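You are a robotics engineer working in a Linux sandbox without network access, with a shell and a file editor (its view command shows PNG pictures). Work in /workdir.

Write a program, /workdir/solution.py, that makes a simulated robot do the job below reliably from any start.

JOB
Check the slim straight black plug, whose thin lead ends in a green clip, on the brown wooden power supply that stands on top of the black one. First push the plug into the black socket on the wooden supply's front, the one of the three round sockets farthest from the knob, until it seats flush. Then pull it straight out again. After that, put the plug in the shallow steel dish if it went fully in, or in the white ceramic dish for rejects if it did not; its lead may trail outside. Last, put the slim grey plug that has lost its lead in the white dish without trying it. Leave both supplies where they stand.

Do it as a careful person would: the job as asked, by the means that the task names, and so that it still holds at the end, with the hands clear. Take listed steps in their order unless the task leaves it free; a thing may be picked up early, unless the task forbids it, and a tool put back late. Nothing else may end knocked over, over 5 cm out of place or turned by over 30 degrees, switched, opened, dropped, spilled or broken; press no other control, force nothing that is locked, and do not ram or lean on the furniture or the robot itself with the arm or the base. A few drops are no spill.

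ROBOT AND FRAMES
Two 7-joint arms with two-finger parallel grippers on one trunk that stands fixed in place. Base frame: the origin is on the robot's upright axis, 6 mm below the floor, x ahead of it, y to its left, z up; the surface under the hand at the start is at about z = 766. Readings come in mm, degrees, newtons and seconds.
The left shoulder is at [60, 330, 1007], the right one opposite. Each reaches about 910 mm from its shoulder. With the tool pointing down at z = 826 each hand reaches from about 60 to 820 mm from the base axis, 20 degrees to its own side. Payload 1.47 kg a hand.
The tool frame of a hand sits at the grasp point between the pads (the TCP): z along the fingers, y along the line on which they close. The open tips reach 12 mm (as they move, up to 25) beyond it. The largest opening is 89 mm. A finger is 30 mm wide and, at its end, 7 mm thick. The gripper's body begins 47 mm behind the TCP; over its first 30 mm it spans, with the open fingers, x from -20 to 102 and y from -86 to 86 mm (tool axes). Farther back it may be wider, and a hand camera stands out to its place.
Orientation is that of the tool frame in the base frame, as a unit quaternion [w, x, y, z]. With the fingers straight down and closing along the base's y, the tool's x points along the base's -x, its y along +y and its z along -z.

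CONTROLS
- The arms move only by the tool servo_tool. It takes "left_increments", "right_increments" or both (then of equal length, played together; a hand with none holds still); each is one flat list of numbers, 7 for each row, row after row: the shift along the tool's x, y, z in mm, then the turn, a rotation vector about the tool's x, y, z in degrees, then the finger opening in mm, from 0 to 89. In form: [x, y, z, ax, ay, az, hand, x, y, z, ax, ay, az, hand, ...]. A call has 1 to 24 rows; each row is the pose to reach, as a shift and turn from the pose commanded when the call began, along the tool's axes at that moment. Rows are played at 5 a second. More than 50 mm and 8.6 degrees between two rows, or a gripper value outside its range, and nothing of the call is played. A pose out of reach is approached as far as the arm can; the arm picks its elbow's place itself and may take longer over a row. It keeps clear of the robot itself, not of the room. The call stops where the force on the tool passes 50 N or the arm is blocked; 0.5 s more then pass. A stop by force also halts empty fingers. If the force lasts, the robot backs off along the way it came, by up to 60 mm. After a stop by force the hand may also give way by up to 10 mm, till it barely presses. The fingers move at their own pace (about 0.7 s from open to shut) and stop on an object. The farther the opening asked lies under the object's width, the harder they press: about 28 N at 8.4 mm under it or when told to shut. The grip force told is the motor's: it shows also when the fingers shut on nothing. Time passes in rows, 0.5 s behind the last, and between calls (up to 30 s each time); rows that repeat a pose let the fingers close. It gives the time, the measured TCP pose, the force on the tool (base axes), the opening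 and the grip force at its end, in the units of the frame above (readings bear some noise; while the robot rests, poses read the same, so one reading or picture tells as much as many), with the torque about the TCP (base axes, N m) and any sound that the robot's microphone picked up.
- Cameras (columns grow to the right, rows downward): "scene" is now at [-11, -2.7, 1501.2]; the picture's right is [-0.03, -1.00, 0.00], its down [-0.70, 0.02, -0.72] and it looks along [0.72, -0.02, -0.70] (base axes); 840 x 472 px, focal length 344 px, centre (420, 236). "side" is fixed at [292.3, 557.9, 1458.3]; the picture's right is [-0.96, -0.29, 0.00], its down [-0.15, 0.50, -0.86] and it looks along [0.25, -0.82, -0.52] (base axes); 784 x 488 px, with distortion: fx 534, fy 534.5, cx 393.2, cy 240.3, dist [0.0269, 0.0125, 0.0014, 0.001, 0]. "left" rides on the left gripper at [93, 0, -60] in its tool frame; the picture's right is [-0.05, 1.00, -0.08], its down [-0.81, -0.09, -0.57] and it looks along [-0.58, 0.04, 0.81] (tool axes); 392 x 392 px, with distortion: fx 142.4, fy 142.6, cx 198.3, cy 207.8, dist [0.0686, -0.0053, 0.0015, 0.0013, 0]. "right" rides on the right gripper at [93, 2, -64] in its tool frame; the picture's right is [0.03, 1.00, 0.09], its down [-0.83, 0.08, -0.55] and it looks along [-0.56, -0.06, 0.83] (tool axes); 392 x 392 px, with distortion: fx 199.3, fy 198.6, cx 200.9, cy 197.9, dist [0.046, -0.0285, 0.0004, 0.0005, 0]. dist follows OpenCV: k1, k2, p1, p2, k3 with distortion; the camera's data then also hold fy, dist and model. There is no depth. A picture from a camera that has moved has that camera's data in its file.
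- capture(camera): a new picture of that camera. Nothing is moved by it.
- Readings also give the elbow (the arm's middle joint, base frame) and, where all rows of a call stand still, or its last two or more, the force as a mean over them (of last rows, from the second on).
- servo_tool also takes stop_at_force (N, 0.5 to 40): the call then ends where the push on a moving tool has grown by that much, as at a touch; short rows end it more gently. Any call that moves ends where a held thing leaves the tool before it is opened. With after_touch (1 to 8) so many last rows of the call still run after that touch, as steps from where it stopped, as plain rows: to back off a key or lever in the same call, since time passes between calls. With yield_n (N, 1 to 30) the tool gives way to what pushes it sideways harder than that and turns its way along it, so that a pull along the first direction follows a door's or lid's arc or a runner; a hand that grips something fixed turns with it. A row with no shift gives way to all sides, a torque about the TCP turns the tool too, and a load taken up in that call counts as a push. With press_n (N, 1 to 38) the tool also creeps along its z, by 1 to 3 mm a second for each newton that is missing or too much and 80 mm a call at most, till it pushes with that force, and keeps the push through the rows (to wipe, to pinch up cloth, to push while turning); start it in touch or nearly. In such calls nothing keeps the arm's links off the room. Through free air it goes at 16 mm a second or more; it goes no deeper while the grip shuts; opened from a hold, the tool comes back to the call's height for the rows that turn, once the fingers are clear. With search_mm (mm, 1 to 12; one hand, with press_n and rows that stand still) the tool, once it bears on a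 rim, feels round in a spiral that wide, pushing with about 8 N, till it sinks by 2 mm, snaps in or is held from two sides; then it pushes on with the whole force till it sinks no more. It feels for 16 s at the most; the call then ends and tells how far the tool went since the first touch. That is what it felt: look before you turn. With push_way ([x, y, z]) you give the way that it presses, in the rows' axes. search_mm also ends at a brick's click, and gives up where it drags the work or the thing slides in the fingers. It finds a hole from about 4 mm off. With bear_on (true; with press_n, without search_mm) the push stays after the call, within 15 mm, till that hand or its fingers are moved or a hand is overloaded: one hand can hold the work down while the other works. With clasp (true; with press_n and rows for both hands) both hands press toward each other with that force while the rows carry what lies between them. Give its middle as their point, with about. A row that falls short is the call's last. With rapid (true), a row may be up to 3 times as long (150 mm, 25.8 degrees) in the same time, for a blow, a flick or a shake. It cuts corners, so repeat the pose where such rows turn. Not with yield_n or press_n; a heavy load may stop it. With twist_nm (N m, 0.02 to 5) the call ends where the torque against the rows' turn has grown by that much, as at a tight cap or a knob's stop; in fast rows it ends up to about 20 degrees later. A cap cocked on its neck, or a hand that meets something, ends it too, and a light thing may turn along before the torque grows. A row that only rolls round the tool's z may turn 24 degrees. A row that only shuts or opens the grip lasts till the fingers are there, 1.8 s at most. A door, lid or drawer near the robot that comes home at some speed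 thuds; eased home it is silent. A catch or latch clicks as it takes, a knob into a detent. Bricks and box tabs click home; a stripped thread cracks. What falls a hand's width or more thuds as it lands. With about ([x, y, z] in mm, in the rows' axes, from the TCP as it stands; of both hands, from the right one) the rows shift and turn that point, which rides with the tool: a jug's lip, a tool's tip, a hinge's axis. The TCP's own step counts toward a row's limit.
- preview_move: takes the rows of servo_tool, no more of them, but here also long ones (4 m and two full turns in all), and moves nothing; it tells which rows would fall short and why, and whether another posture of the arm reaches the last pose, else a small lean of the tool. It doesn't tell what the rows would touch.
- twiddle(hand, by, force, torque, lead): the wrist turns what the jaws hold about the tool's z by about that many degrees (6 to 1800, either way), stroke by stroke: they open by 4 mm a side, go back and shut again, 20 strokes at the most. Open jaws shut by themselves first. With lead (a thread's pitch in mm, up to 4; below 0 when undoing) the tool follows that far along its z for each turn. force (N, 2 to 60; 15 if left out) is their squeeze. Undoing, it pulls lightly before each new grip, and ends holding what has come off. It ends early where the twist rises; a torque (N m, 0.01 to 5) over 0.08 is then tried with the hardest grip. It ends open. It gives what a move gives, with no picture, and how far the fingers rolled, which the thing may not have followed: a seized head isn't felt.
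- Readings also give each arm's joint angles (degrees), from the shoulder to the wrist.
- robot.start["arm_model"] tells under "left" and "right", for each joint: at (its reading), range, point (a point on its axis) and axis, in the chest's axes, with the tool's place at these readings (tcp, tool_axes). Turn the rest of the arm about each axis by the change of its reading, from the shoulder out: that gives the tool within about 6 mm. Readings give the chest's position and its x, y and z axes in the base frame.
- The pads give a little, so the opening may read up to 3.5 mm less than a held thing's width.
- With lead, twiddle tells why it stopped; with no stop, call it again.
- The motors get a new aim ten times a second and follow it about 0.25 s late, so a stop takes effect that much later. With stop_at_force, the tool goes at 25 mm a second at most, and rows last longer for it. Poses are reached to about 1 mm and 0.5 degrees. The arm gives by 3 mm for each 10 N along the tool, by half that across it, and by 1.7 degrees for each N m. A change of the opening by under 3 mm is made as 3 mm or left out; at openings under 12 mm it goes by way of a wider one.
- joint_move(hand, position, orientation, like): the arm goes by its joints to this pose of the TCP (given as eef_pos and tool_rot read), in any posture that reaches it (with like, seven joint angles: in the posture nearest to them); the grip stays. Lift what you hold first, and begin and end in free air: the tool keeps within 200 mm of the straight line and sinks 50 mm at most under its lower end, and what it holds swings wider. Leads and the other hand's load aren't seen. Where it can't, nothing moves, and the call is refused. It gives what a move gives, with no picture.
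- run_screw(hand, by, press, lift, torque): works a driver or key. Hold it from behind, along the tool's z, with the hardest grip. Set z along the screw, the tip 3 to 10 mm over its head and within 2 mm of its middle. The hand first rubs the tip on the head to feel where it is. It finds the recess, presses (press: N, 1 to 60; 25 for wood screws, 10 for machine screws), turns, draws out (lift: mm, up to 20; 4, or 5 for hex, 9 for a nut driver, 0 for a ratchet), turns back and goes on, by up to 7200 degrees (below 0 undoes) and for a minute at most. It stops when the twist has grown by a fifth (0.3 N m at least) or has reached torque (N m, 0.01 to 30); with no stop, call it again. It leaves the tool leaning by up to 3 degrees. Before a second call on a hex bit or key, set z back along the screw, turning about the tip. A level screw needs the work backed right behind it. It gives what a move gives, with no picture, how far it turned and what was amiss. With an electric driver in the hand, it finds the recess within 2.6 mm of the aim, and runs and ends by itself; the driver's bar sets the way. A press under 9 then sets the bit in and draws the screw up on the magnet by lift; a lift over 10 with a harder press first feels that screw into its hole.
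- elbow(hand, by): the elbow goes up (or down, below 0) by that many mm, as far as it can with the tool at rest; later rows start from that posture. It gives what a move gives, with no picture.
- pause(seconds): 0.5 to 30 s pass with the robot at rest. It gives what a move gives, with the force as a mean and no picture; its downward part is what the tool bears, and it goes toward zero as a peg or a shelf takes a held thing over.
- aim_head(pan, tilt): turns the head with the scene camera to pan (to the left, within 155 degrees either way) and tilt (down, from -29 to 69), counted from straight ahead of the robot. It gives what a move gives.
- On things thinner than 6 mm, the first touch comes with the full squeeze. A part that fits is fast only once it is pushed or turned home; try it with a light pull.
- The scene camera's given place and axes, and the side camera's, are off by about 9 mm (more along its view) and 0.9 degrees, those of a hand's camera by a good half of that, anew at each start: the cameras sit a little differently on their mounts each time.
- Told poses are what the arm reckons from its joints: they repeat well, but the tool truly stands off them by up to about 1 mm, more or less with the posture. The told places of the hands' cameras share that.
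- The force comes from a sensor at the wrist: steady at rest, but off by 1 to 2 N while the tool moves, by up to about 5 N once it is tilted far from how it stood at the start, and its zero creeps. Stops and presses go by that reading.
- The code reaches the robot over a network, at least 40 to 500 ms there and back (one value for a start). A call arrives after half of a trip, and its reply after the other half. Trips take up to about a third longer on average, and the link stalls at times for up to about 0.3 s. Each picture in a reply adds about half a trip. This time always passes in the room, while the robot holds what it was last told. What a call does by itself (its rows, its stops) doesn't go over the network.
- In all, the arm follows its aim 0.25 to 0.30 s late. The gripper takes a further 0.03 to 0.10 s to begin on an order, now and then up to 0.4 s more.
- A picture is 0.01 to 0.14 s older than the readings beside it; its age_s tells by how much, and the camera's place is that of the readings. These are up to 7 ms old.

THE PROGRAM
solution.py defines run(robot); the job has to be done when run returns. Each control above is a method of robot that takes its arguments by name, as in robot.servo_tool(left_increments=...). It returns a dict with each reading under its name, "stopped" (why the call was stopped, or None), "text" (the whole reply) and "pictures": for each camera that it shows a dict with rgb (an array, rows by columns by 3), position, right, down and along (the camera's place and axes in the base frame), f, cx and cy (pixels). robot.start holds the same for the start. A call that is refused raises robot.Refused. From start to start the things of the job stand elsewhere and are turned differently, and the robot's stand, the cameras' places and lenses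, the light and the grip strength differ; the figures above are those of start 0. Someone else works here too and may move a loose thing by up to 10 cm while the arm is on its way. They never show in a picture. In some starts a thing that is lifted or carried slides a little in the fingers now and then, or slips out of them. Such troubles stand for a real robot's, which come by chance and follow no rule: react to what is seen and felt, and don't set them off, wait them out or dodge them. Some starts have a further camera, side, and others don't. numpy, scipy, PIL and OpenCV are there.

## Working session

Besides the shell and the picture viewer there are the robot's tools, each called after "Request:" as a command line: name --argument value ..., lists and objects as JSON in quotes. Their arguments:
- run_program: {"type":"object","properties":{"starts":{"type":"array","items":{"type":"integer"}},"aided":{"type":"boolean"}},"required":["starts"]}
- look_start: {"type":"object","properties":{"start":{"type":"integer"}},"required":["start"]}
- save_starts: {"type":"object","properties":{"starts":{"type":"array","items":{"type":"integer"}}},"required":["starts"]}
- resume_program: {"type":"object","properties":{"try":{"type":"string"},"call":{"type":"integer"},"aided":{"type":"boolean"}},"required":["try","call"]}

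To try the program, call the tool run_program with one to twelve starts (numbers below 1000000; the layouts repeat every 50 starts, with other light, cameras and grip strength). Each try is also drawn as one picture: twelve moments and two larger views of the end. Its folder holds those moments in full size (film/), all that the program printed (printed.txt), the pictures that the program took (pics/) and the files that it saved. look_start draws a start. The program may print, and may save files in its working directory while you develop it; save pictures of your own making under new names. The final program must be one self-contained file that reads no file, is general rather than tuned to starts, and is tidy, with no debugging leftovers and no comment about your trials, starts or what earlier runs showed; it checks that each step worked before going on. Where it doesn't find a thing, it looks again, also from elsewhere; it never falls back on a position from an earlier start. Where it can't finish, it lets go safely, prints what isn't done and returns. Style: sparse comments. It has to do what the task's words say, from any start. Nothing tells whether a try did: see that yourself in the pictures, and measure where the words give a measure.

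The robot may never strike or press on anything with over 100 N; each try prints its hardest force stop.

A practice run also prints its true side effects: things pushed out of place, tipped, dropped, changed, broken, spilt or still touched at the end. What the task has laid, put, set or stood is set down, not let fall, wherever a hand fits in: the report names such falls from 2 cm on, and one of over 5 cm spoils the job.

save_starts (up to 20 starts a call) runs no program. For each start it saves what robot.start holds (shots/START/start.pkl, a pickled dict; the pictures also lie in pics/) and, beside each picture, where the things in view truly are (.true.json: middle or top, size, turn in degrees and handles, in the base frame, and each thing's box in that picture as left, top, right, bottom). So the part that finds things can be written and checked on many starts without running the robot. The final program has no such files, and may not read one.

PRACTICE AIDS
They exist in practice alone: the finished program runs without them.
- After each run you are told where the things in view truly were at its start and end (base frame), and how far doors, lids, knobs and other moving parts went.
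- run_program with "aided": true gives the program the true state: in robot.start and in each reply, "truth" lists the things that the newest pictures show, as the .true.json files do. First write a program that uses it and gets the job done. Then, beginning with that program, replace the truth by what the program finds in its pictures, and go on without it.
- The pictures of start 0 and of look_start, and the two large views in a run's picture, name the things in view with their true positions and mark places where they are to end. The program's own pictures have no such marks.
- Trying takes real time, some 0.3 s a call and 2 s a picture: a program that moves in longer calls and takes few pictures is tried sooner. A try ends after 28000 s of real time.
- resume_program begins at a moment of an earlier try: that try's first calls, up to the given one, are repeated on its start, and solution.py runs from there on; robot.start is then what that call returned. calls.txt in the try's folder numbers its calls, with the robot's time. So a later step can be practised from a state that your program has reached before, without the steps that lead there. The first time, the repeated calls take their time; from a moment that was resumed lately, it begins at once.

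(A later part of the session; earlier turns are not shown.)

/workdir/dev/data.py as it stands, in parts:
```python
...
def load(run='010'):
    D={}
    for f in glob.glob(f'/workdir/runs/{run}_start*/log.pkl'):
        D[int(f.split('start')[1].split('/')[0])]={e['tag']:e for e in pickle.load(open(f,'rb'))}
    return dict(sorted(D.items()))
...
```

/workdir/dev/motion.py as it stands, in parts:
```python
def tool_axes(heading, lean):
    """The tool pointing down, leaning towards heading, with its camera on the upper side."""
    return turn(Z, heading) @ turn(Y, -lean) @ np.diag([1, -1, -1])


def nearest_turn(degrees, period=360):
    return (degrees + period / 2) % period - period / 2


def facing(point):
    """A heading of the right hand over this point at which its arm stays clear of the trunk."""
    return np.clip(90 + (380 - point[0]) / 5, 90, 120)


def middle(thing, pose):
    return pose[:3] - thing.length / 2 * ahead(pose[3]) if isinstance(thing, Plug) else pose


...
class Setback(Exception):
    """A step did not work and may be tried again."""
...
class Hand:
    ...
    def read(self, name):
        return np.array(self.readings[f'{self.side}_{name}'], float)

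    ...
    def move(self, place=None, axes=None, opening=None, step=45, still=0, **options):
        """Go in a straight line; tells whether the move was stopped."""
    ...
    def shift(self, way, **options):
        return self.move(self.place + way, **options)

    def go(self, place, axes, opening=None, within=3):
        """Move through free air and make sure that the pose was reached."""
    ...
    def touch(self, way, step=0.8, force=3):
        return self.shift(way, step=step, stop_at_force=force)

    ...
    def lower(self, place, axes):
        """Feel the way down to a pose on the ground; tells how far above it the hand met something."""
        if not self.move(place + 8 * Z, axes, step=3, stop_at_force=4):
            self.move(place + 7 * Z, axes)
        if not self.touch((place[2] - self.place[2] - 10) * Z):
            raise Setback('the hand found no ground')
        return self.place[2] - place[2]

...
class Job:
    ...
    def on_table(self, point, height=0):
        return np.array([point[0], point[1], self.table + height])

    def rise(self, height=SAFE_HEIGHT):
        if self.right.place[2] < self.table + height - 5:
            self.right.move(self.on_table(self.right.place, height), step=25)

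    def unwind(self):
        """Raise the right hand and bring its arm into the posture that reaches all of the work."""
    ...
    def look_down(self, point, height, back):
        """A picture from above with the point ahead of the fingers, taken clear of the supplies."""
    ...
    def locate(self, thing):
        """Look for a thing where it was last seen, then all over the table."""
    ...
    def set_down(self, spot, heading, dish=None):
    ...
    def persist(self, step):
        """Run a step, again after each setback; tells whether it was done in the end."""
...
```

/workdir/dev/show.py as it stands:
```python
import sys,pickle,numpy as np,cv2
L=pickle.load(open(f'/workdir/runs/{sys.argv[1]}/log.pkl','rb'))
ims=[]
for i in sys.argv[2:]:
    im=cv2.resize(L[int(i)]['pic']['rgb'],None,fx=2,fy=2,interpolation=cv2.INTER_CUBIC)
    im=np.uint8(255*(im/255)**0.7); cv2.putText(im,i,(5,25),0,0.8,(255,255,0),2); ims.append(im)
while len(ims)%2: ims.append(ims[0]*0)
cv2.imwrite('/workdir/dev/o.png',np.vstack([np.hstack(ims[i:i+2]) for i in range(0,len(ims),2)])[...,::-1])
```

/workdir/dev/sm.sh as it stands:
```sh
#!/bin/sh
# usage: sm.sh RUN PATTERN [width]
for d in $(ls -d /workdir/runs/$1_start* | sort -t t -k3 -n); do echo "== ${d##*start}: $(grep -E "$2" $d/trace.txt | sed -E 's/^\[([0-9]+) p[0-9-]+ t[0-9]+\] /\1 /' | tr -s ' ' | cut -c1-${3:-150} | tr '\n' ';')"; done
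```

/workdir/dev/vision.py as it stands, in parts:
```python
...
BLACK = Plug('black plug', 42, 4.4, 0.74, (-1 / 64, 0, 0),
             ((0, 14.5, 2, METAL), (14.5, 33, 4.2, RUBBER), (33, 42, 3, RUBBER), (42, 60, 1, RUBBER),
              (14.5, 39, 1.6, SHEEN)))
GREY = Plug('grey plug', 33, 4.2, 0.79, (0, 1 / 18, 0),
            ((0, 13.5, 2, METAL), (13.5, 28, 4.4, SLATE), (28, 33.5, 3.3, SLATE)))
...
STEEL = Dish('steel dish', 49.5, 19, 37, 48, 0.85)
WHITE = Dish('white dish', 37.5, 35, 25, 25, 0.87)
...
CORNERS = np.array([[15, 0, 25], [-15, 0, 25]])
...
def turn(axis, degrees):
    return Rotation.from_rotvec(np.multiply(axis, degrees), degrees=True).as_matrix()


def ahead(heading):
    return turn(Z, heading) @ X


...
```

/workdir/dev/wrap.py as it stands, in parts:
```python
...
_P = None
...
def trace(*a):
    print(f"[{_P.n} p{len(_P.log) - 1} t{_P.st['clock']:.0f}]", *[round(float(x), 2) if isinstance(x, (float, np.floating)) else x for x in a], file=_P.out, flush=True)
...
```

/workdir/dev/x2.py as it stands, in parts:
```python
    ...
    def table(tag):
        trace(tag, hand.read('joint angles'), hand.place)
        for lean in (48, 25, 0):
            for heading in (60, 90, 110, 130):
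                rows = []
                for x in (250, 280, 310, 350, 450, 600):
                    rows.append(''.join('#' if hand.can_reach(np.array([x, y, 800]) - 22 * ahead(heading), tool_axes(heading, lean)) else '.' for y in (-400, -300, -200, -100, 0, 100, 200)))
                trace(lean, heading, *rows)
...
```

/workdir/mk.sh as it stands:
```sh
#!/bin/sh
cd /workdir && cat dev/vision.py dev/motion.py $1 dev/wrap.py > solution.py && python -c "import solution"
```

View /workdir/dev/o.png

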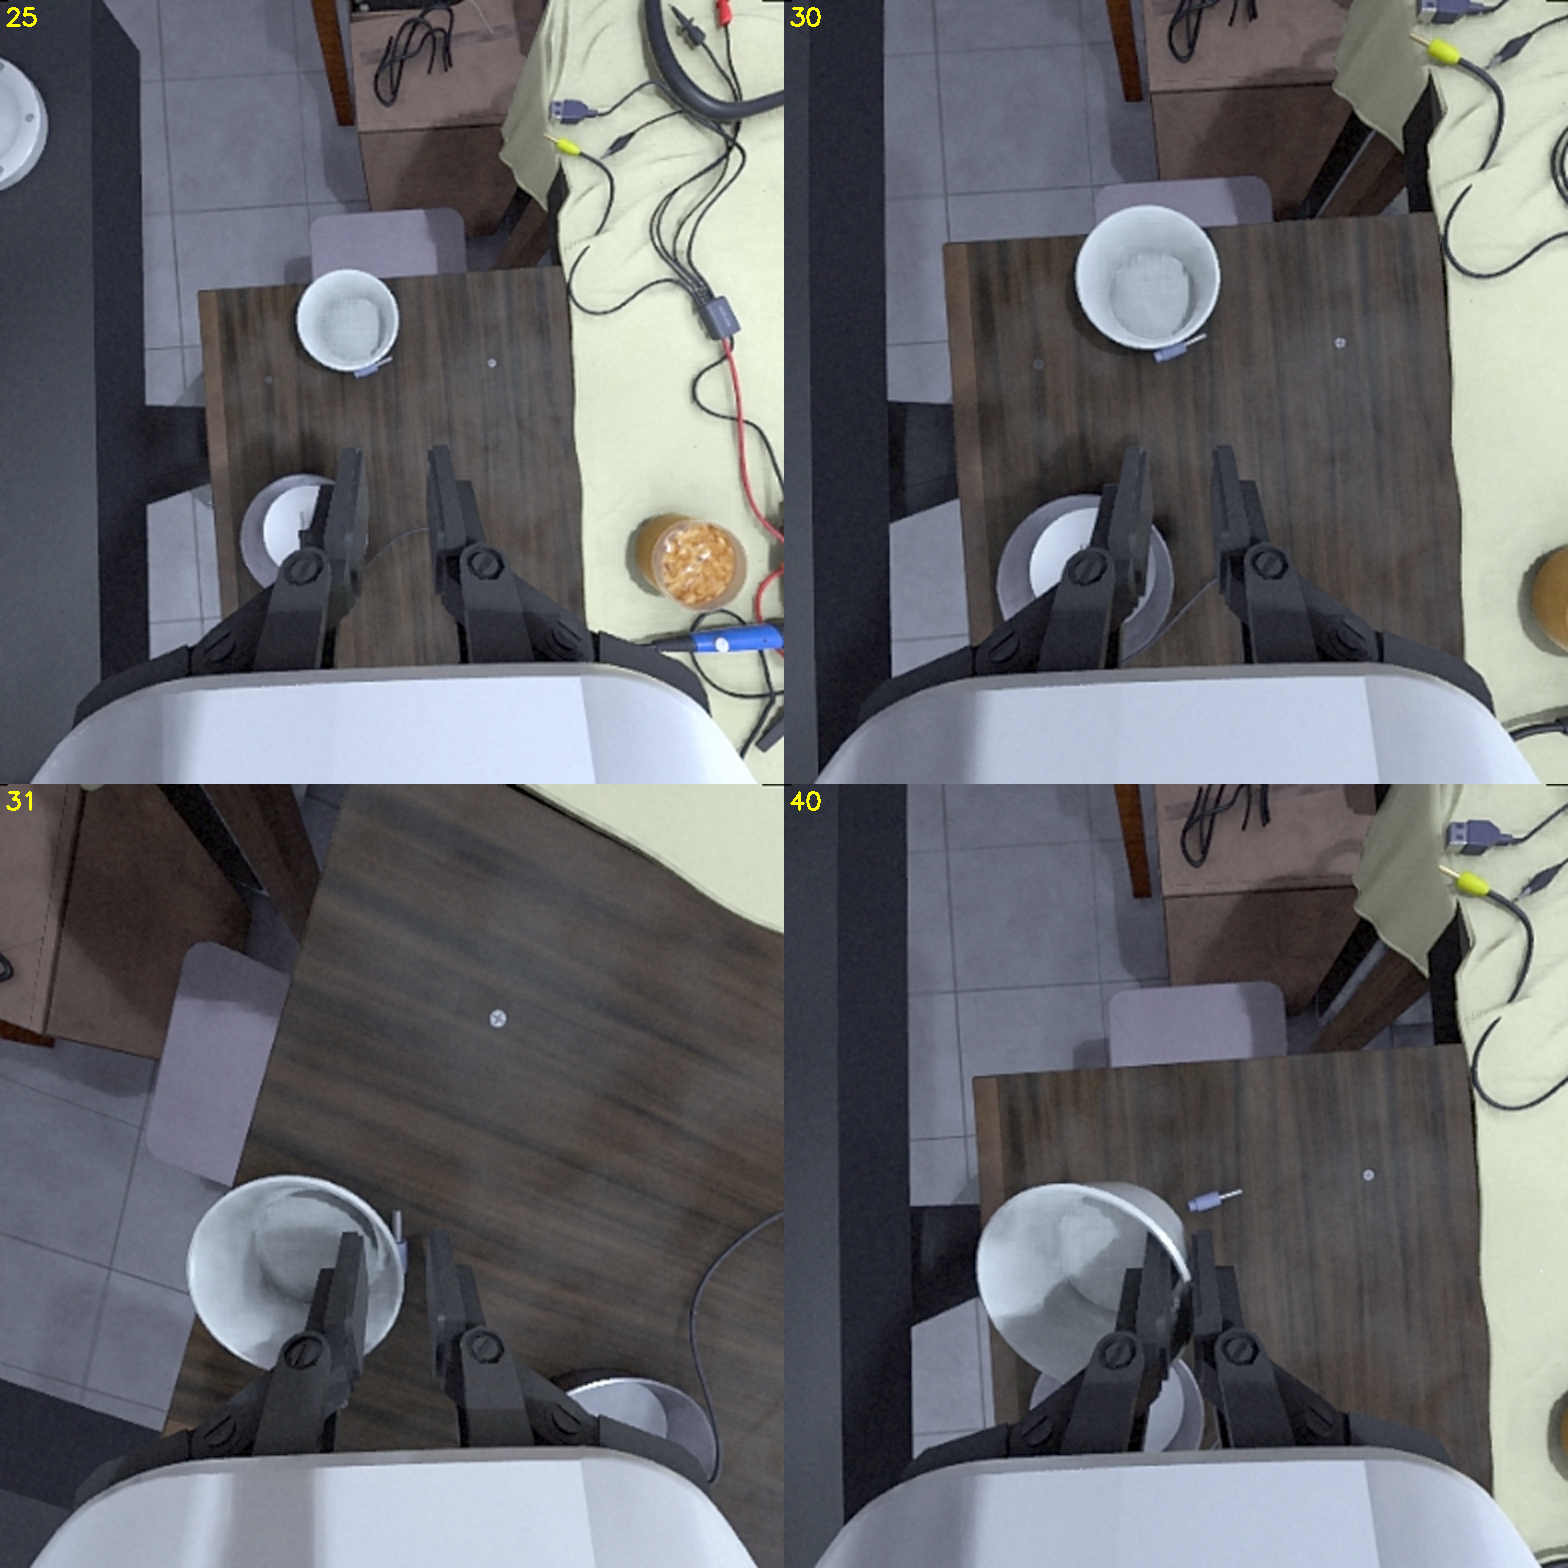

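```bash
cd /workdir && cat dev/x9.py; cat dev/rep.py; cat runs/03*/trace.txt runs/02[5-9]*/trace.txt | grep '\] grip ' | awk '{print $5}' | sort -n | uniq -c | tr '\n' ';'; echo; for d in runs/0[23]*; do python - $d <<'E'
import sys,re,numpy as np
try: L=open(sys.argv[1]+'/trace.txt').read().split('\n')
except: sys.exit()
if not any('SEATED' in l for l in L): sys.exit()
P=[[float(x) for x in re.findall(r'-?\d+\.?\d*',l.split('locate grey plug')[1])] for l in L if 'locate grey plug [' in l]
if len(P)<2: sys.exit()
m=lambda p:np.array(p[:2])-16.5*np.array([np.cos(np.radians(p[3])),np.sin(np.radians(p[3]))])
d=m(P[-1])-m(P[0])
if np.linalg.norm(d)>10: print(sys.argv[1],np.round(np.linalg.norm(d)),'dir',np.round(np.degrees(np.arctan2(d[1],d[0]))),'head',P[0][3],P[-1][3])
E
done
```

```text
# experiment: lay the plugs on the cloth's edge and on the cloth, and look for them there
def run(robot):
    job = Job(robot); job.persist(job.find_supply); job.persist(job.survey)
    rng = np.random.default_rng(int(np.sum(robot.start['pictures']['right']['rgb'])))
    for plug, name, depths in ((GREY, 'straight grey plug', (0, 8, 35)), (BLACK, 'straight black plug', (-5, 8, 35))):
        for depth in depths:
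            def truth(n): return np.array(_P.T[n]['centre'], float)
            def go():
                if not job.right.load:
                    job.unwind()
                    job.seen[plug] = truth(name)
                    view = job.look_down(job.seen[plug], 110, 80)
                    pose = job.sightings(view, plug, truth(name), 3, count=2)[0][0]
                    for _ in range(50):
                        y = job.first_seen[plug][1] + rng.uniform(-60, 60)
                        xs = np.arange(job.first_seen[GREY][0], 720); b = blur(view.sample(grid(xs, [y], [job.table])[:, 0]).mean(-1), 1)[:, 0] > 140
                        x = xs[np.argmax(np.convolve(b, np.ones(45), 'valid') > 43)] + depth
                        if np.hypot(*(truth('flux tub')[:2] - [x, y])) > 70 and np.hypot(*(job.seen[WHITE][:2] - [x, y])) > 80 and job.supply[0] - 150 > x > xs[0] + 50: break
                    go.spot = job.on_table([x, y])
                    job.pick_from_above(plug, pose, 60)
                job.set_down(go.spot, rng.choice([0, 10, 20, 50, 85]))
            if not job.persist(go): return
            job.seen[plug] = job.first_seen[plug]
            job.unwind()
            try: pose = job.locate(plug); trace('FOUND', plug.name, depth, middle(plug, pose) - truth(name), pose[3])
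            except Setback: trace('MISSED', plug.name, depth, truth(name))
class F:
    def __init__(s,n): s.n=n; s.t=open(n).read()
    def __call__(s,a,b):
        assert s.t.count(a)==1,(s.t.count(a),a)
        s.t=s.t.replace(a,b); open(s.n,'w').write(s.t)
    def between(s,a,b,new):
        i=s.t.index(a); j=s.t.index(b,i); s.t=s.t[:i]+new+s.t[j:]; open(s.n,'w').write(s.t)
v=F('/workdir/dev/vision.py'); m=F('/workdir/dev/motion.py')
     10 0.0;      1 4.3;      2 6.8;      3 6.9;     10 7.0;     16 7.1;     34 7.2;      8 7.3;      5 7.4;      7 7.5;     17 7.6;      4 7.7;     11 8.0;      4 8.2;      9 8.3;     30 8.4;     11 8.5;      5 8.6;      6 8.8;      2 9.1;     11 9.2;      1 11.2;
runs/031_start118 81.0 dir 14.0 head 11.44 11.27
runs/034_start201 135.0 dir 67.0 head 7.11 270.94
runs/034_start203 55.0 dir -111.0 head 0.59 0.64
runs/034_start207 70.0 dir 62.0 head 349.62 349.46
runs/037_start207 73.0 dir 80.0 head 349.26 349.52
runs/037_start252 67.0 dir 130.0 head 17.41 25.76
```

```bash
cd /workdir/dev && cp motion.py motion_v5.py && cp vision.py vision_v5.py && python - <<'E'
from rep import *
m("if not 5 < self.gap < 11.5:","if not 5 < self.gap < 10:")
m('''    def pick_from_above(self, plug, pose, best_heading):
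''','''    def draw_out(self, plug, pose, dish):
        """Pinch a plug that lies under a dish's rim from outside and draw it clear over the table."""
        hand = self.right
        x, y, _ = self.seen[dish] - middle(plug, pose)
        inward = np.degrees(np.arctan2(y, x))
        place = self.on_table(middle(plug, pose) - 25 * ahead(inward), CORNERS[0, 2])
        axes = tool_axes(45 + nearest_turn(inward - 45, 180), 0)
        hand.go(place + 45 * Z, axes, plug.length + 13)
        hand.lower(place, axes)
        hand.shift(2.5 * Z)
        hand.touch(16 * ahead(inward), 2, 5)
        hand.move(opening=0, still=3)
        trace('pinch', hand.place - place, hand.gap, hand.force)
        hand.touch(-35 * ahead(inward), 4, 5)
        hand.move(opening=plug.length + 13, still=2)
        self.seen[plug] = middle(plug, pose) - 35 * ahead(inward)

    def pick_from_above(self, plug, pose, best_heading):
''')
m('''        trace('grasps', counts)
''','''        trace('grasps', counts)
        for dish in (STEEL, WHITE):
            apart = np.linalg.norm(middle(plug, pose) - self.seen[dish])
            if min(counts.values()) and dish.floor_radius + 4 < apart < dish.radius + 25:
                self.draw_out(plug, pose, dish)
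                raise Setback(f'the {plug.name} lay against the {dish.name}')
''')
E
cat > x10.py <<'E'

# experiment: slide the grey plug against a dish, then look for it and pick it up
def run(robot):
    job = Job(robot); job.persist(job.find_supply); job.persist(job.survey)
    rng = np.random.default_rng(int(np.sum(robot.start['pictures']['right']['rgb'])))
    hand = job.right; name = 'straight grey plug'
    def truth(n): return np.array(_P.T[n]['centre'], float)
    def get():
        if not hand.load:
            job.unwind(); pose = job.locate(GREY); trace('FOUND', middle(GREY, pose) - truth(name)); job.pick_from_above(GREY, pose, facing(pose) - 30)
    for dish, dn in ((WHITE, 'white solvent dish'), (STEEL, 'steel parts dish')):
        if not job.persist(get): return
        c = job.locate(dish); d = job.first_seen[GREY] - c
        for _ in range(100):
            th = np.degrees(np.arctan2(d[1], d[0])) + rng.uniform(-60, 60)
            if all(np.linalg.norm(c + r * ahead(th) - o) > 70 for r in (70, 110) for o in [job.seen[STEEL if dish is WHITE else WHITE]]) and np.linalg.norm(c + 80 * ahead(th) - job.seen[BLACK]) > 45: break
        rel = rng.choice([90, 90, 60, 120, 30, 0])
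        job.set_down(c + (dish.radius + 26) * ahead(th), 45 + nearest_turn(th + rel - 45, 180))
        # push it in with the rear corner of the shut fingers
        axes = tool_axes(45 + nearest_turn(th + 90 - 45, 180), 0)
        axes = turn(np.cross(Z, ahead(th)), 25) @ axes
        tip = axes @ [0, 0, 24]
        p = job.on_table(c + (dish.radius + 55) * ahead(th), 4) - tip
        hand.move(p + 45 * Z, axes, 0); hand.lower(p, axes); hand.shift(1.5 * Z)
        hand.shift(-(55 - {90: 6, 60: 8, 120: 8, 30: 25, 0: 31}[rel] + (dish is STEEL) * 2) * ahead(th), step=2); hand.shift(25 * ahead(th) + 10 * Z)
        job.rise(); job.look_down(c, 110, 80)
        trace('PLACED', dish.name, round(th), rel, np.linalg.norm((truth(name) - truth(dn))[:2]), nearest_turn(_P.T[name]['yaw'] + 90 - th, 180))
        c0 = truth(dn)
        job.seen[GREY] = job.first_seen[GREY]; hand.opening = 22
        ok = False
        for k in range(3):
            try: get(); ok = True; break
            except Setback as e: trace('SETBACK', e)
        job.look_down(c, 110, 80)
        trace('RESULT', dish.name, ok, 'dish moved', truth(dn) - c0)
        if not ok: return
E
cd .. && ./mk.sh dev/x10.py
```

```text
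(no output)
```

Request:
run_program --starts '[252,255,256,257,258,259]' --aided true

```text
start 252: the program ran to its end; ended at 369 s after 170 calls; force stops 0; side effects: wood plug grey is still touched; picture: runs/038_start252/film.png
truly, at the start (base frame, mm): straight black plug middle [537.0, -47.0, 773.0], turned 3.0 degrees; wooden power supply middle [870.0, -74.0, 943.0], turned -87.0 degrees; steel parts dish middle [362.0, -39.0, 778.0], turned -66.0 degrees; straight grey plug middle [462.0, 45.0, 773.0], turned -73.0 degrees; white solvent dish middle [403.0, 129.0, 786.0], turned -11.0 degrees
truly, at the end (base frame, mm): straight black plug middle [537.0, -47.0, 773.0], turned 3.0 degrees; wooden power supply middle [870.0, -74.0, 943.0], turned -87.0 degrees; steel parts dish middle [362.0, -39.0, 778.0], turned -66.0 degrees; straight grey plug middle [366.0, -108.0, 863.0], turned -149.0 degrees; white solvent dish middle [400.0, 133.0, 786.0], turned -11.0 degrees; thin green-clip lead middle [464.0, -197.0, 770.0]; green test clip middle [383.0, -341.0, 774.0], turned -87.0 degrees; flux tub middle [672.0, -66.0, 785.0], turned -115.0 degrees; iron temperature wheel middle [696.0, -136.0, 787.0], turned to 25.0 degrees (shut -125.0, open 125.0); soldering iron middle [756.0, -134.0, 781.0], turned 4.0 degrees; transistor heat sink middle [465.0, -495.0, 772.0], turned -36.0 degrees; black meter lead middle [748.0, -198.0, 772.0]; red supply lead middle [735.0, 24.0, 774.0]; black supply lead middle [731.0, 48.0, 773.0]; wooden supply knob middle [779.0, -121.0, 929.0], turned to -135.0 degrees (shut -135.0, open 135.0); angled red plug middle [777.0, -71.0, 782.0], turned -87.0 degrees
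truly, parts that move: wooden supply switch turns from -12 (shut) to 12 (open) degrees: -12 at the start, -12 to -12 on the way, -12 at the end; wooden supply knob turns from -135 (shut) to 135 (open) degrees: -135 at the start, -135 to -135 on the way, -135 at the end; iron temperature wheel turns from -125 (shut) to 125 (open) degrees: 25 at the start, 25 to 25 on the way, 25 at the end; voltage knob turns from -135 (shut) to 135 (open) degrees: -135 at the start, -135 to -135 on the way, -135 at the end; dc supply switch turns from -12 (shut) to 12 (open) degrees: -12 at the start, -12 to -12 on the way, -12 at the end; nipper handle turns from 0 (shut) to 30 (open) degrees: 29.8 at the start, 29.8 to 29.8 on the way, 29.8 at the end

start 255: the program ran to its end; ended at 315 s after 155 calls; force stops 0; side effects: wood plug grey is still touched; picture: runs/038_start255/film.png
truly, at the start (base frame, mm): straight black plug middle [470.0, -16.0, 755.0], turned 0.0 degrees; wooden power supply middle [801.0, -64.0, 924.0], turned -91.0 degrees; steel parts dish middle [348.0, -89.0, 760.0], turned 79.0 degrees; straight grey plug middle [421.0, 66.0, 755.0], turned -106.0 degrees; white solvent dish middle [266.0, 44.0, 768.0], turned -16.0 degrees
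truly, at the end (base frame, mm): straight black plug middle [470.0, -16.0, 755.0], turned 0.0 degrees; wooden power supply middle [801.0, -64.0, 924.0], turned -91.0 degrees; steel parts dish middle [348.0, -89.0, 760.0], turned 79.0 degrees; straight grey plug middle [355.0, -157.0, 842.0], turned -54.0 degrees; white solvent dish middle [265.0, 43.0, 768.0], turned -16.0 degrees; thin green-clip lead middle [387.0, -161.0, 752.0]; green test clip middle [298.0, -300.0, 755.0], turned -90.0 degrees; flux tub middle [593.0, -45.0, 767.0], turned -131.0 degrees; iron temperature wheel middle [623.0, -115.0, 769.0], turned to 25.0 degrees (shut -125.0, open 125.0); transistor heat sink middle [326.0, -446.0, 754.0], turned -77.0 degrees; black meter lead middle [671.0, -180.0, 754.0]; large screwdriver middle [707.0, -376.0, 762.0], turned -15.0 degrees; soldering iron middle [683.0, -117.0, 763.0], turned 0.0 degrees; tweezer leaf middle [700.0, -182.0, 759.0], turned to 3.2 degrees (shut 0.0, open 3.0); wooden supply knob middle [707.0, -105.0, 911.0], turned to -135.0 degrees (shut -135.0, open 135.0); curved tweezers middle [705.0, -179.0, 756.0], turned 46.0 degrees
truly, parts that move: wooden supply switch turns from -12 (shut) to 12 (open) degrees: -12 at the start, -12 to -12 on the way, -12 at the end; wooden supply knob turns from -135 (shut) to 135 (open) degrees: -135 at the start, -135 to -135 on the way, -135 at the end; iron temperature wheel turns from -125 (shut) to 125 (open) degrees: 25 at the start, 25 to 25 on the way, 25 at the end; voltage knob turns from -135 (shut) to 135 (open) degrees: -135 at the start, -135 to -135 on the way, -135 at the end; dc supply switch turns from -12 (shut) to 12 (open) degrees: -12 at the start, -12 to -12 on the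 way, -12 at the end; tweezer leaf turns from 0 (shut) to 3 (open) degrees: 3.2 at the start, 3.2 to 3.2 on the way, 3.2 at the end; nipper handle turns from 0 (shut) to 30 (open) degrees: 29.8 at the start, 29.8 to 29.8 on the way, 29.8 at the end; pump plunger slides from 0 (shut) to 40 (open) mm: -0 at the start, -0 to -0 on the way, -0 at the end

start 256: the program ran to its end; ended at 311 s after 156 calls; force stops 0; side effects: wood plug grey is still touched; picture: runs/038_start256/film.png
truly, at the start (base frame, mm): straight black plug middle [518.0, -4.0, 769.0], turned 4.0 degrees; wooden power supply middle [855.0, -29.0, 939.0], turned -89.0 degrees; steel parts dish middle [351.0, -183.0, 775.0], turned -115.0 degrees; straight grey plug middle [460.0, 91.0, 769.0], turned -88.0 degrees; white solvent dish middle [353.0, 91.0, 782.0], turned 88.0 degrees; thin green-clip lead middle [462.0, -168.0, 766.0]; green test clip middle [367.0, -299.0, 770.0], turned -86.0 degrees
truly, at the end (base frame, mm): straight black plug middle [518.0, -4.0, 769.0], turned 4.0 degrees; wooden power supply middle [855.0, -29.0, 939.0], turned -89.0 degrees; steel parts dish middle [351.0, -183.0, 775.0], turned -115.0 degrees; straight grey plug middle [358.0, -250.0, 857.0], turned -147.0 degrees; white solvent dish middle [353.0, 91.0, 782.0], turned 88.0 degrees; green test clip middle [367.0, -299.0, 770.0], turned -86.0 degrees; thin green-clip lead middle [462.0, -168.0, 766.0]; transistor heat sink middle [451.0, -478.0, 768.0], turned -114.0 degrees; small transformer middle [406.0, -544.0, 771.0], turned -56.0 degrees; large screwdriver middle [780.0, -347.0, 776.0], turned -11.0 degrees; iron temperature wheel middle [678.0, -91.0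, 783.0], turned to 25.0 degrees (shut -125.0, open 125.0); soldering iron cord middle [694.0, -402.0, 772.0]; black meter lead middle [731.0, -153.0, 768.0]; flux tub middle [625.0, 32.0, 781.0], turned -118.0 degrees; wire nippers middle [775.0, -295.0, 772.0], turned 9.0 degrees; soldering iron middle [738.0, -89.0, 777.0], turned 4.0 degrees
truly, parts that move: wooden supply switch turns from -12 (shut) to 12 (open) degrees: -12 at the start, -12 to -12 on the way, -12 at the end; wooden supply knob turns from -135 (shut) to 135 (open) degrees: -135 at the start, -135 to -135 on the way, -135 at the end; iron temperature wheel turns from -125 (shut) to 125 (open) degrees: 25 at the start, 25 to 25 on the way, 25 at the end; voltage knob turns from -135 (shut) to 135 (open) degrees: -135 at the start, -135 to -135 on the way, -135 at the end; dc supply switch turns from -12 (shut) to 12 (open) degrees: -12 at the start, -12 to -12 on the way, -12 at the end; tweezer leaf turns from 0 (shut) to 3 (open) degrees: 3.2 at the start, 3.2 to 3.2 on the way, 3.2 at the end; nipper handle turns from 0 (shut) to 30 (open) degrees: 29.8 at the start, 29.8 to 29.8 on the way, 29.8 at the end

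start 257: the program ran to its end; ended at 375 s after 180 calls; force stops 0; side effects: none; picture: runs/038_start257/film.png
truly, at the start (base frame, mm): straight black plug middle [561.0, -79.0, 756.0], turned -4.0 degrees; wooden power supply middle [891.0, -149.0, 925.0], turned -97.0 degrees; steel parts dish middle [373.0, -99.0, 761.0], turned -167.0 degrees; straight grey plug middle [511.0, 1.0, 756.0], turned -100.0 degrees; white solvent dish middle [396.0, 9.0, 769.0], turned -106.0 degrees
truly, at the end (base frame, mm): straight black plug middle [561.0, -79.0, 756.0], turned -4.0 degrees; wooden power supply middle [891.0, -149.0, 925.0], turned -97.0 degrees; steel parts dish middle [375.0, -104.0, 761.0], turned -166.0 degrees; straight grey plug middle [464.0, -76.0, 756.0], turned -170.0 degrees; white solvent dish middle [396.0, 9.0, 769.0], turned -106.0 degrees; thin green-clip lead middle [469.0, -219.0, 753.0]; green test clip middle [371.0, -352.0, 757.0], turned -94.0 degrees; iron temperature wheel middle [707.0, -187.0, 770.0], turned to 25.0 degrees (shut -125.0, open 125.0); transistor heat sink middle [383.0, -514.0, 755.0], turned -57.0 degrees; flux tub middle [692.0, -32.0, 768.0], turned -137.0 degrees; soldering iron middle [767.0, -193.0, 764.0], turned -4.0 degrees; black meter lead middle [751.0, -256.0, 755.0]; small transformer middle [420.0, -572.0, 758.0], turned -63.0 degrees; large screwdriver middle [774.0, -454.0, 763.0], turned -19.0 degrees; wooden supply knob middle [793.0, -180.0, 912.0], turned to -135.0 degrees (shut -135.0, open 135.0); voltage knob middle [794.0, -165.0, 803.0], turned to -135.0 degrees (shut -135.0, open 135.0)
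truly, parts that move: wooden supply switch turns from -12 (shut) to 12 (open) degrees: -12 at the start, -12 to -12 on the way, -12 at the end; wooden supply knob turns from -135 (shut) to 135 (open) degrees: -135 at the start, -135 to -135 on the way, -135 at the end; iron temperature wheel turns from -125 (shut) to 125 (open) degrees: 25 at the start, 25 to 25 on the way, 25 at the end; voltage knob turns from -135 (shut) to 135 (open) degrees: -135 at the start, -135 to -135 on the way, -135 at the end; dc supply switch turns from -12 (shut) to 12 (open) degrees: -12 at the start, -12 to -12 on the way, -12 at the end; nipper handle turns from 0 (shut) to 30 (open) degrees: 29.8 at the start, 29.8 to 29.8 on the way, 29.8 at the end

start 258: the program ran to its end; ended at 397 s after 179 calls; force stops 0; side effects: wood plug grey is still touched; picture: runs/038_start258/film.png
truly, at the start (base frame, mm): straight black plug middle [528.0, -53.0, 772.0], turned 6.0 degrees; wooden power supply middle [865.0, -65.0, 941.0], turned -87.0 degrees; steel parts dish middle [342.0, -263.0, 777.0], turned -165.0 degrees; straight grey plug middle [455.0, 14.0, 771.0], turned -73.0 degrees; white solvent dish middle [318.0, 7.0, 785.0], turned 22.0 degrees
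truly, at the end (base frame, mm): straight black plug middle [528.0, -53.0, 772.0], turned 6.0 degrees; wooden power supply middle [865.0, -65.0, 941.0], turned -87.0 degrees; steel parts dish middle [338.0, -264.0, 777.0], turned -164.0 degrees; straight grey plug middle [351.0, -329.0, 861.0], turned 5.0 degrees; white solvent dish middle [318.0, 7.0, 785.0], turned 22.0 degrees; green test clip middle [390.0, -320.0, 772.0], turned -90.0 degrees; thin green-clip lead middle [485.0, -188.0, 769.0]; transistor heat sink middle [486.0, -539.0, 770.0], turned -61.0 degrees; small transformer middle [532.0, -587.0, 774.0], turned -108.0 degrees; large screwdriver middle [803.0, -385.0, 778.0], turned -9.0 degrees; soldering iron cord middle [720.0, -444.0, 774.0]; power circuit board middle [463.0, -719.0, 776.0], turned -53.0 degrees; black meter lead middle [746.0, -194.0, 771.0]; wire nippers middle [796.0, -334.0, 774.0], turned 11.0 degrees
truly, parts that move: wooden supply switch turns from -12 (shut) to 12 (open) degrees: -12 at the start, -12 to -12 on the way, -12 at the end; wooden supply knob turns from -135 (shut) to 135 (open) degrees: -135 at the start, -135 to -135 on the way, -135 at the end; voltage knob turns from -135 (shut) to 135 (open) degrees: -135 at the start, -135 to -135 on the way, -135 at the end; iron temperature wheel turns from -125 (shut) to 125 (open) degrees: 25 at the start, 25 to 25 on the way, 25 at the end; dc supply switch turns from -12 (shut) to 12 (open) degrees: -12 at the start, -12 to -12 on the way, -12 at the end; nipper handle turns from 0 (shut) to 30 (open) degrees: 29.8 at the start, 29.8 to 29.8 on the way, 29.8 at the end; tweezer leaf turns from 0 (shut) to 3 (open) degrees: 3.2 at the start, 3.2 to 3.2 on the way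, 3.2 at the end

start 259: the program ran to its end; ended at 307 s after 163 calls; force stops 0; side effects: wood plug grey is still touched; picture: runs/038_start259/film.png
truly, at the start (base frame, mm): straight black plug middle [474.0, -41.0, 766.0], turned -2.0 degrees; wooden power supply middle [806.0, -99.0, 935.0], turned -95.0 degrees; steel parts dish middle [327.0, -139.0, 771.0], turned -128.0 degrees; straight grey plug middle [426.0, 52.0, 765.0], turned -105.0 degrees; white solvent dish middle [328.0, 60.0, 778.0], turned -66.0 degrees
truly, at the end (base frame, mm): straight black plug middle [474.0, -41.0, 766.0], turned -2.0 degrees; wooden power supply middle [806.0, -99.0, 935.0], turned -95.0 degrees; steel parts dish middle [327.0, -139.0, 771.0], turned -128.0 degrees; straight grey plug middle [339.0, -204.0, 853.0], turned -57.0 degrees; white solvent dish middle [328.0, 60.0, 778.0], turned -66.0 degrees; thin green-clip lead middle [387.0, -184.0, 762.0]; green test clip middle [294.0, -320.0, 766.0], turned -92.0 degrees; transistor heat sink middle [386.0, -497.0, 764.0], turned -86.0 degrees; flux tub middle [544.0, -14.0, 777.0], turned -63.0 degrees; iron temperature wheel middle [624.0, -144.0, 780.0], turned to 25.0 degrees (shut -125.0, open 125.0); large screwdriver middle [701.0, -408.0, 772.0], turned -17.0 degrees; black meter lead middle [671.0, -211.0, 764.0]; soldering iron middle [684.0, -148.0, 773.0], turned -2.0 degrees; tweezer leaf middle [700.0, -213.0, 770.0], turned to 3.2 degrees (shut 0.0, open 3.0); soldering iron cord middle [610.0, -455.0, 768.0]; curved tweezers middle [705.0, -211.0, 766.0], turned 44.0 degrees
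truly, parts that move: wooden supply switch turns from -12 (shut) to 12 (open) degrees: -12 at the start, -12 to -12 on the way, -12 at the end; wooden supply knob turns from -135 (shut) to 135 (open) degrees: -135 at the start, -135 to -135 on the way, -135 at the end; iron temperature wheel turns from -125 (shut) to 125 (open) degrees: 25 at the start, 25 to 25 on the way, 25 at the end; voltage knob turns from -135 (shut) to 135 (open) degrees: -135 at the start, -135 to -135 on the way, -135 at the end; dc supply switch turns from -12 (shut) to 12 (open) degrees: -12 at the start, -12 to -12 on the way, -12 at the end; tweezer leaf turns from 0 (shut) to 3 (open) degrees: 3.2 at the start, 3.2 to 3.2 on the way, 3.2 at the end; nipper handle turns from 0 (shut) to 30 (open) degrees: 29.8 at the start, 29.8 to 29.8 on the way, 29.8 at the end
Setback: the grey plug is no longer seen where it was
```

```bash
cd /workdir && dev/sm.sh 038 "PLACED|RESULT|pinch|SETBACK|FOUND|Error" 90; grep -A60 "PLACED steel" runs/038_start257/trace.txt | grep -v -E "rest|unwound" | cut -c1-170
```

```text
== 252: 36 FOUND [-0.56 0.63 0.83];67 PLACED white dish -66 90 34.44 89.81;82 FOUND [-0.64 -0.59 0.83];89 pinch [-6.88 13.88 0.97] 32.8 [2.3 0. 2.7];91 SETBACK the grey plug lay against the white dish;95 FOUND [-0.08 0.25 0.83];102 pinch [-6.96 14.08 0.57] 32.8 [0.2 0.1 0. ];104 SETBACK the grey plug lay against the white dish;108 FOUND [-0.49 0.78 0.83];120 RESULT white dish True dish moved [-3. 4. 0.];141 PLACED steel dish 33 90 68.51 89.82;145 FOUND [-0.99 0.76 0.83];152 pinch [-12.74 -9.88 0.27] 32.8 [ 0.4 0.3 -0.1];154 SETBACK the grey plug lay against the steel dish;158 FOUND [-0.58 0.3 0.83];170 RESULT steel dish True dish moved [0. 0. 0.];
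== 255: 36 FOUND [ 0.58 0.84 -0.55];66 PLACED white dish 41 30 62.27 60.57;81 FOUND [-0.07 0.57 -0.55];93 RESULT white dish True dish moved [-1. -1. 0.];114 PLACED steel dish 53 90 66.22 89.97;130 FOUND [0.23 1.24 0.45];137 pinch [-10.05 -11.88 1.05] 32.9 [0.4 0.1 0.1];139 SETBACK the grey plug lay against the steel dish;143 FOUND [0.44 0.61 0.45];155 RESULT steel dish True dish moved [0. 0. 0.];
== 256: 36 FOUND [-1.02 -0.17 -1. ];66 PLACED white dish 9 60 51.62 78.89;69 FOUND [-0.15 1.04 -1. ];76 pinch [-15.79 -2.29 2.3 ] 32.7 [0.3 0. 0.4];78 SETBACK the grey plug lay against the white dish;83 FOUND [-0.53 0.85 -1. ];95 RESULT white dish True dish moved [0. 0. 0.];115 PLACED steel dish 86 30 65.92 64.48;131 FOUND [-0.83 1.34 -1. ];138 pinch [ -2.36 -15.95 1.4 ] 31.5 [-0.1 0. 0.3];140 SETBACK the grey plug lay against the steel dish;144 FOUND [-1.14 0.69 -1. ];156 RESULT steel dish True dish moved [0. 0. 0.];
== 257: 36 FOUND [1.75 0.71 0.79];66 PLACED white dish 16 120 51.87 -79.08;69 FOUND [1.17 2.2 0.79];76 pinch [-14.08 -6.13 0.71] 33.3 [0.5 0.5 0.7];78 SETBACK the grey plug lay against the white dish;82 FOUND [1.27 1.86 0.79];94 RESULT white dish True dish moved [0. 0. 0.];115 PLACED steel dish 10 90 48.84 -89.89;130 FOUND [-80.38 28.04 0.79];137 pinch [ 10.62 -11.83 -0.39] 0.0 [0.1 0.6 0.3];139 SETBACK the grey plug lay against the steel dish;155 FOUND [2.95 1.62 0.79];162 pinch [-14.58 -4.53 0.51] 33.3 [0.2 0.5 0.5];164 SETBACK the grey plug lay against the steel dish;168 FOUND [1.92 1.28 0.79];175 pinch [-14.87 -5.75 0.41] 32.7 [0. 0.6 0.6];177 SETBACK the grey plug lay against the steel dish;180 RESULT steel dish False dish moved [ 5. -4. 0.];
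== 258: 36 FOUND [-1.49 0.53 -0.33];66 PLACED white dish -17 60 47.8 82.22;81 FOUND [-0.97 -0.24 -0.33];88 pinch [-15.15 4.51 0.93] 0.0 [ 0.4 -0.2 0.2];90 SETBACK the grey plug lay against the white dish;106 FOUND [-0.97 0.3 -0.33];118 RESULT white dish True dish moved [0. 0. 0.];138 PLACED steel dish 33 30 57.31 48.64;154 FOUND [ 0.07 0.63 -0.33];161 pinch [-11.04 -11.18 1.33] 8.5 [ 0.6 -0.7 1.4];163 SETBACK the grey plug lay against the steel dish;167 FOUND [-0.87 0.33 -0.33];179 RESULT steel dish True dish moved [-4. -1. 0.];
== 259: 36 FOUND [-0.36 0.06 -1.17];40 SETBACK the grey plug is no longer seen where it was;45 FOUND [ 0.66 0.08 -1.17];75 PLACED white dish -25 120 47.17 -81.43;78 FOUND [-0.21 1.1 -1.17];85 pinch [-15.09 6.01 2.57] 33.2 [ 0.2 0.4 -0.1];87 SETBACK the grey plug lay against the white dish;91 FOUND [-0.4 0.04 -1.17];103 RESULT white dish True dish moved [0. 0. 0.];123 PLACED steel dish 49 30 66.48 58.67;138 FOUND [ 0.42 -0.07 -1.17];145 pinch [-11.35 -11.03 2.67] 31.3 [-0.2 0.5 0.5];147 SETBACK the grey plug lay against the steel dish;151 FOUND [ 0.1 0.69 -1.17];163 RESULT steel dish True dish moved [0. 0. 0.];
[115 p27 t232] PLACED steel dish 10 90 48.84 -89.89
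[118 p28 t235] locate grey plug not at [512.57   1.71 756.79]
[128 p33 t248] change grey plug [330.75 -50.24 756.79  66.37] 0.63
[130 p34 t270] locate grey plug [348.7  -50.74 756.79  47.79] 0.36
[130 p34 t270] FOUND [-80.38  28.04   0.79]
[130 p34 t270] grasps {(47.793493642938984, 0): 8, (47.793493642938984, 20): 7, (47.793493642938984, 40): 6}
[137 p34 t285] pinch [ 10.62 -11.83  -0.39] 0.0 [0.1 0.6 0.3]
[139 p34 t289] SETBACK the grey plug lay against the steel dish
[143 p35 t294] locate grey plug not at [313.91 -37.21 756.79]
[153 p40 t306] change grey plug [ 430.97 -103.62  756.79  277.87] 0.86
[155 p41 t327] locate grey plug [ 430.03 -103.75  756.79  277.25] 0.65
[155 p41 t327] FOUND [2.95 1.62 0.79]
[155 p41 t327] grasps {(97.24822265565882, 0): 5, (97.24822265565882, 20): 4, (97.24822265565882, 40): 4}
[162 p41 t343] pinch [-14.58  -4.53   0.51] 33.3 [0.2 0.5 0.5]
[164 p41 t346] SETBACK the grey plug lay against the steel dish
[168 p42 t351] locate grey plug [ 434.46 -102.03  756.79  278.88] 0.82
[168 p42 t351] FOUND [1.92 1.28 0.79]
[168 p42 t351] grasps {(98.87728869877725, 0): 5, (98.87728869877725, 20): 4, (98.87728869877725, 40): 4}
[175 p42 t367] pinch [-14.87  -5.75   0.41] 32.7 [0.  0.6 0.6]
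[177 p42 t371] SETBACK the grey plug lay against the steel dish
[180 p43 t375] RESULT steel dish False dish moved [ 5. -4.  0.]
[180 p43 t375] end cpu 87.36
```

```bash
cd /workdir && python - <<'E'
import pickle,numpy as np
np.set_printoptions(precision=1,suppress=True)
for s,a,b in ((257,157,178),(252,84,105)):
    for n,name,d in pickle.load(open(f'runs/038_start{s}/joints.pkl','rb')):
        if a<=n<=b: print(s,n,name,d['right'][0][0])
E
sed -n 160,166p runs/038_start257/calls.txt | cut -c1-300; python dev/show.py 038_start257 27 41 42 43
```

```text
257 157 move/lower [451.7 -80.  785.7]
257 158 move/lower [451.9 -80.1 784.7]
257 159 move/shift [452.1 -80.2 775.5]
257 160 move/shift [452.1 -80.3 777.4]
257 161 move/shift [437.2 -85.1 777.9]
257 162 move/draw_out [437.3 -84.7 778.1]
257 163 move/shift [441.9 -84.  778.2]
257 164 move/draw_out [441.9 -84.  778.2]
257 165 move/rise [441.7 -83.9 852.1]
257 166 move/unwind [ 410.5 -200.  1000.4]
257 167 move/look_down [ 460.8 -157.   861.8]
257 169 move/go [456.2 -78.3 823.4]
257 170 move/lower [455.2 -77.9 784.6]
257 171 move/lower [456.2 -79.  784.7]
257 172 move/shift [456.7 -79.  775.5]
257 173 move/shift [456.3 -79.  777.8]
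257 174 move/shift [440.9 -83.9 778. ]
257 175 move/draw_out [440.9 -84.  778. ]
257 176 move/shift [474.1 -73.2 778. ]
257 177 move/draw_out [474.  -73.3 778. ]
257 178 move/rise [474.  -73.6 852.4]
252 84 move/lower [428.6  75.2 801.8]
252 85 move/lower [428.8  75.3 801.3]
252 86 move/shift [429.2  74.7 792.5]
252 87 move/shift [429.1  74.7 794.4]
252 88 move/shift [421.7  89.9 794.9]
252 89 move/draw_out [421.8  89.  795.6]
252 90 move/shift [422.5  85.9 795.5]
252 91 move/draw_out [422.6  86.2 794.5]
252 92 move/rise [422.8  86.2 869.8]
252 93 move/unwind [ 409.9 -199.7  999.8]
252 94 move/look_down [433.4 -14.7 877.9]
252 96 move/go [429.4  74.4 840.2]
252 97 move/lower [429.   73.7 802.7]
252 98 move/lower [428.9  73.6 802. ]
252 99 move/shift [429.6  73.6 792.4]
252 100 move/shift [429.4  73.8 794.6]
252 101 move/shift [422.   87.7 794.9]
252 102 move/draw_out [422.   87.9 795.2]
252 103 move/shift [437.4  56.1 795.4]
252 104 move/draw_out [437.4  57.1 795.3]
252 105 move/rise [437.9  55.8 869.4]
160 339.1 s servo_tool
161 341.5 s servo_tool
162 343.1 s servo_tool
163 344.4 s servo_tool
164 345.8 s servo_tool
165 347.1 s servo_tool
166 349.5 s servo_tool
```

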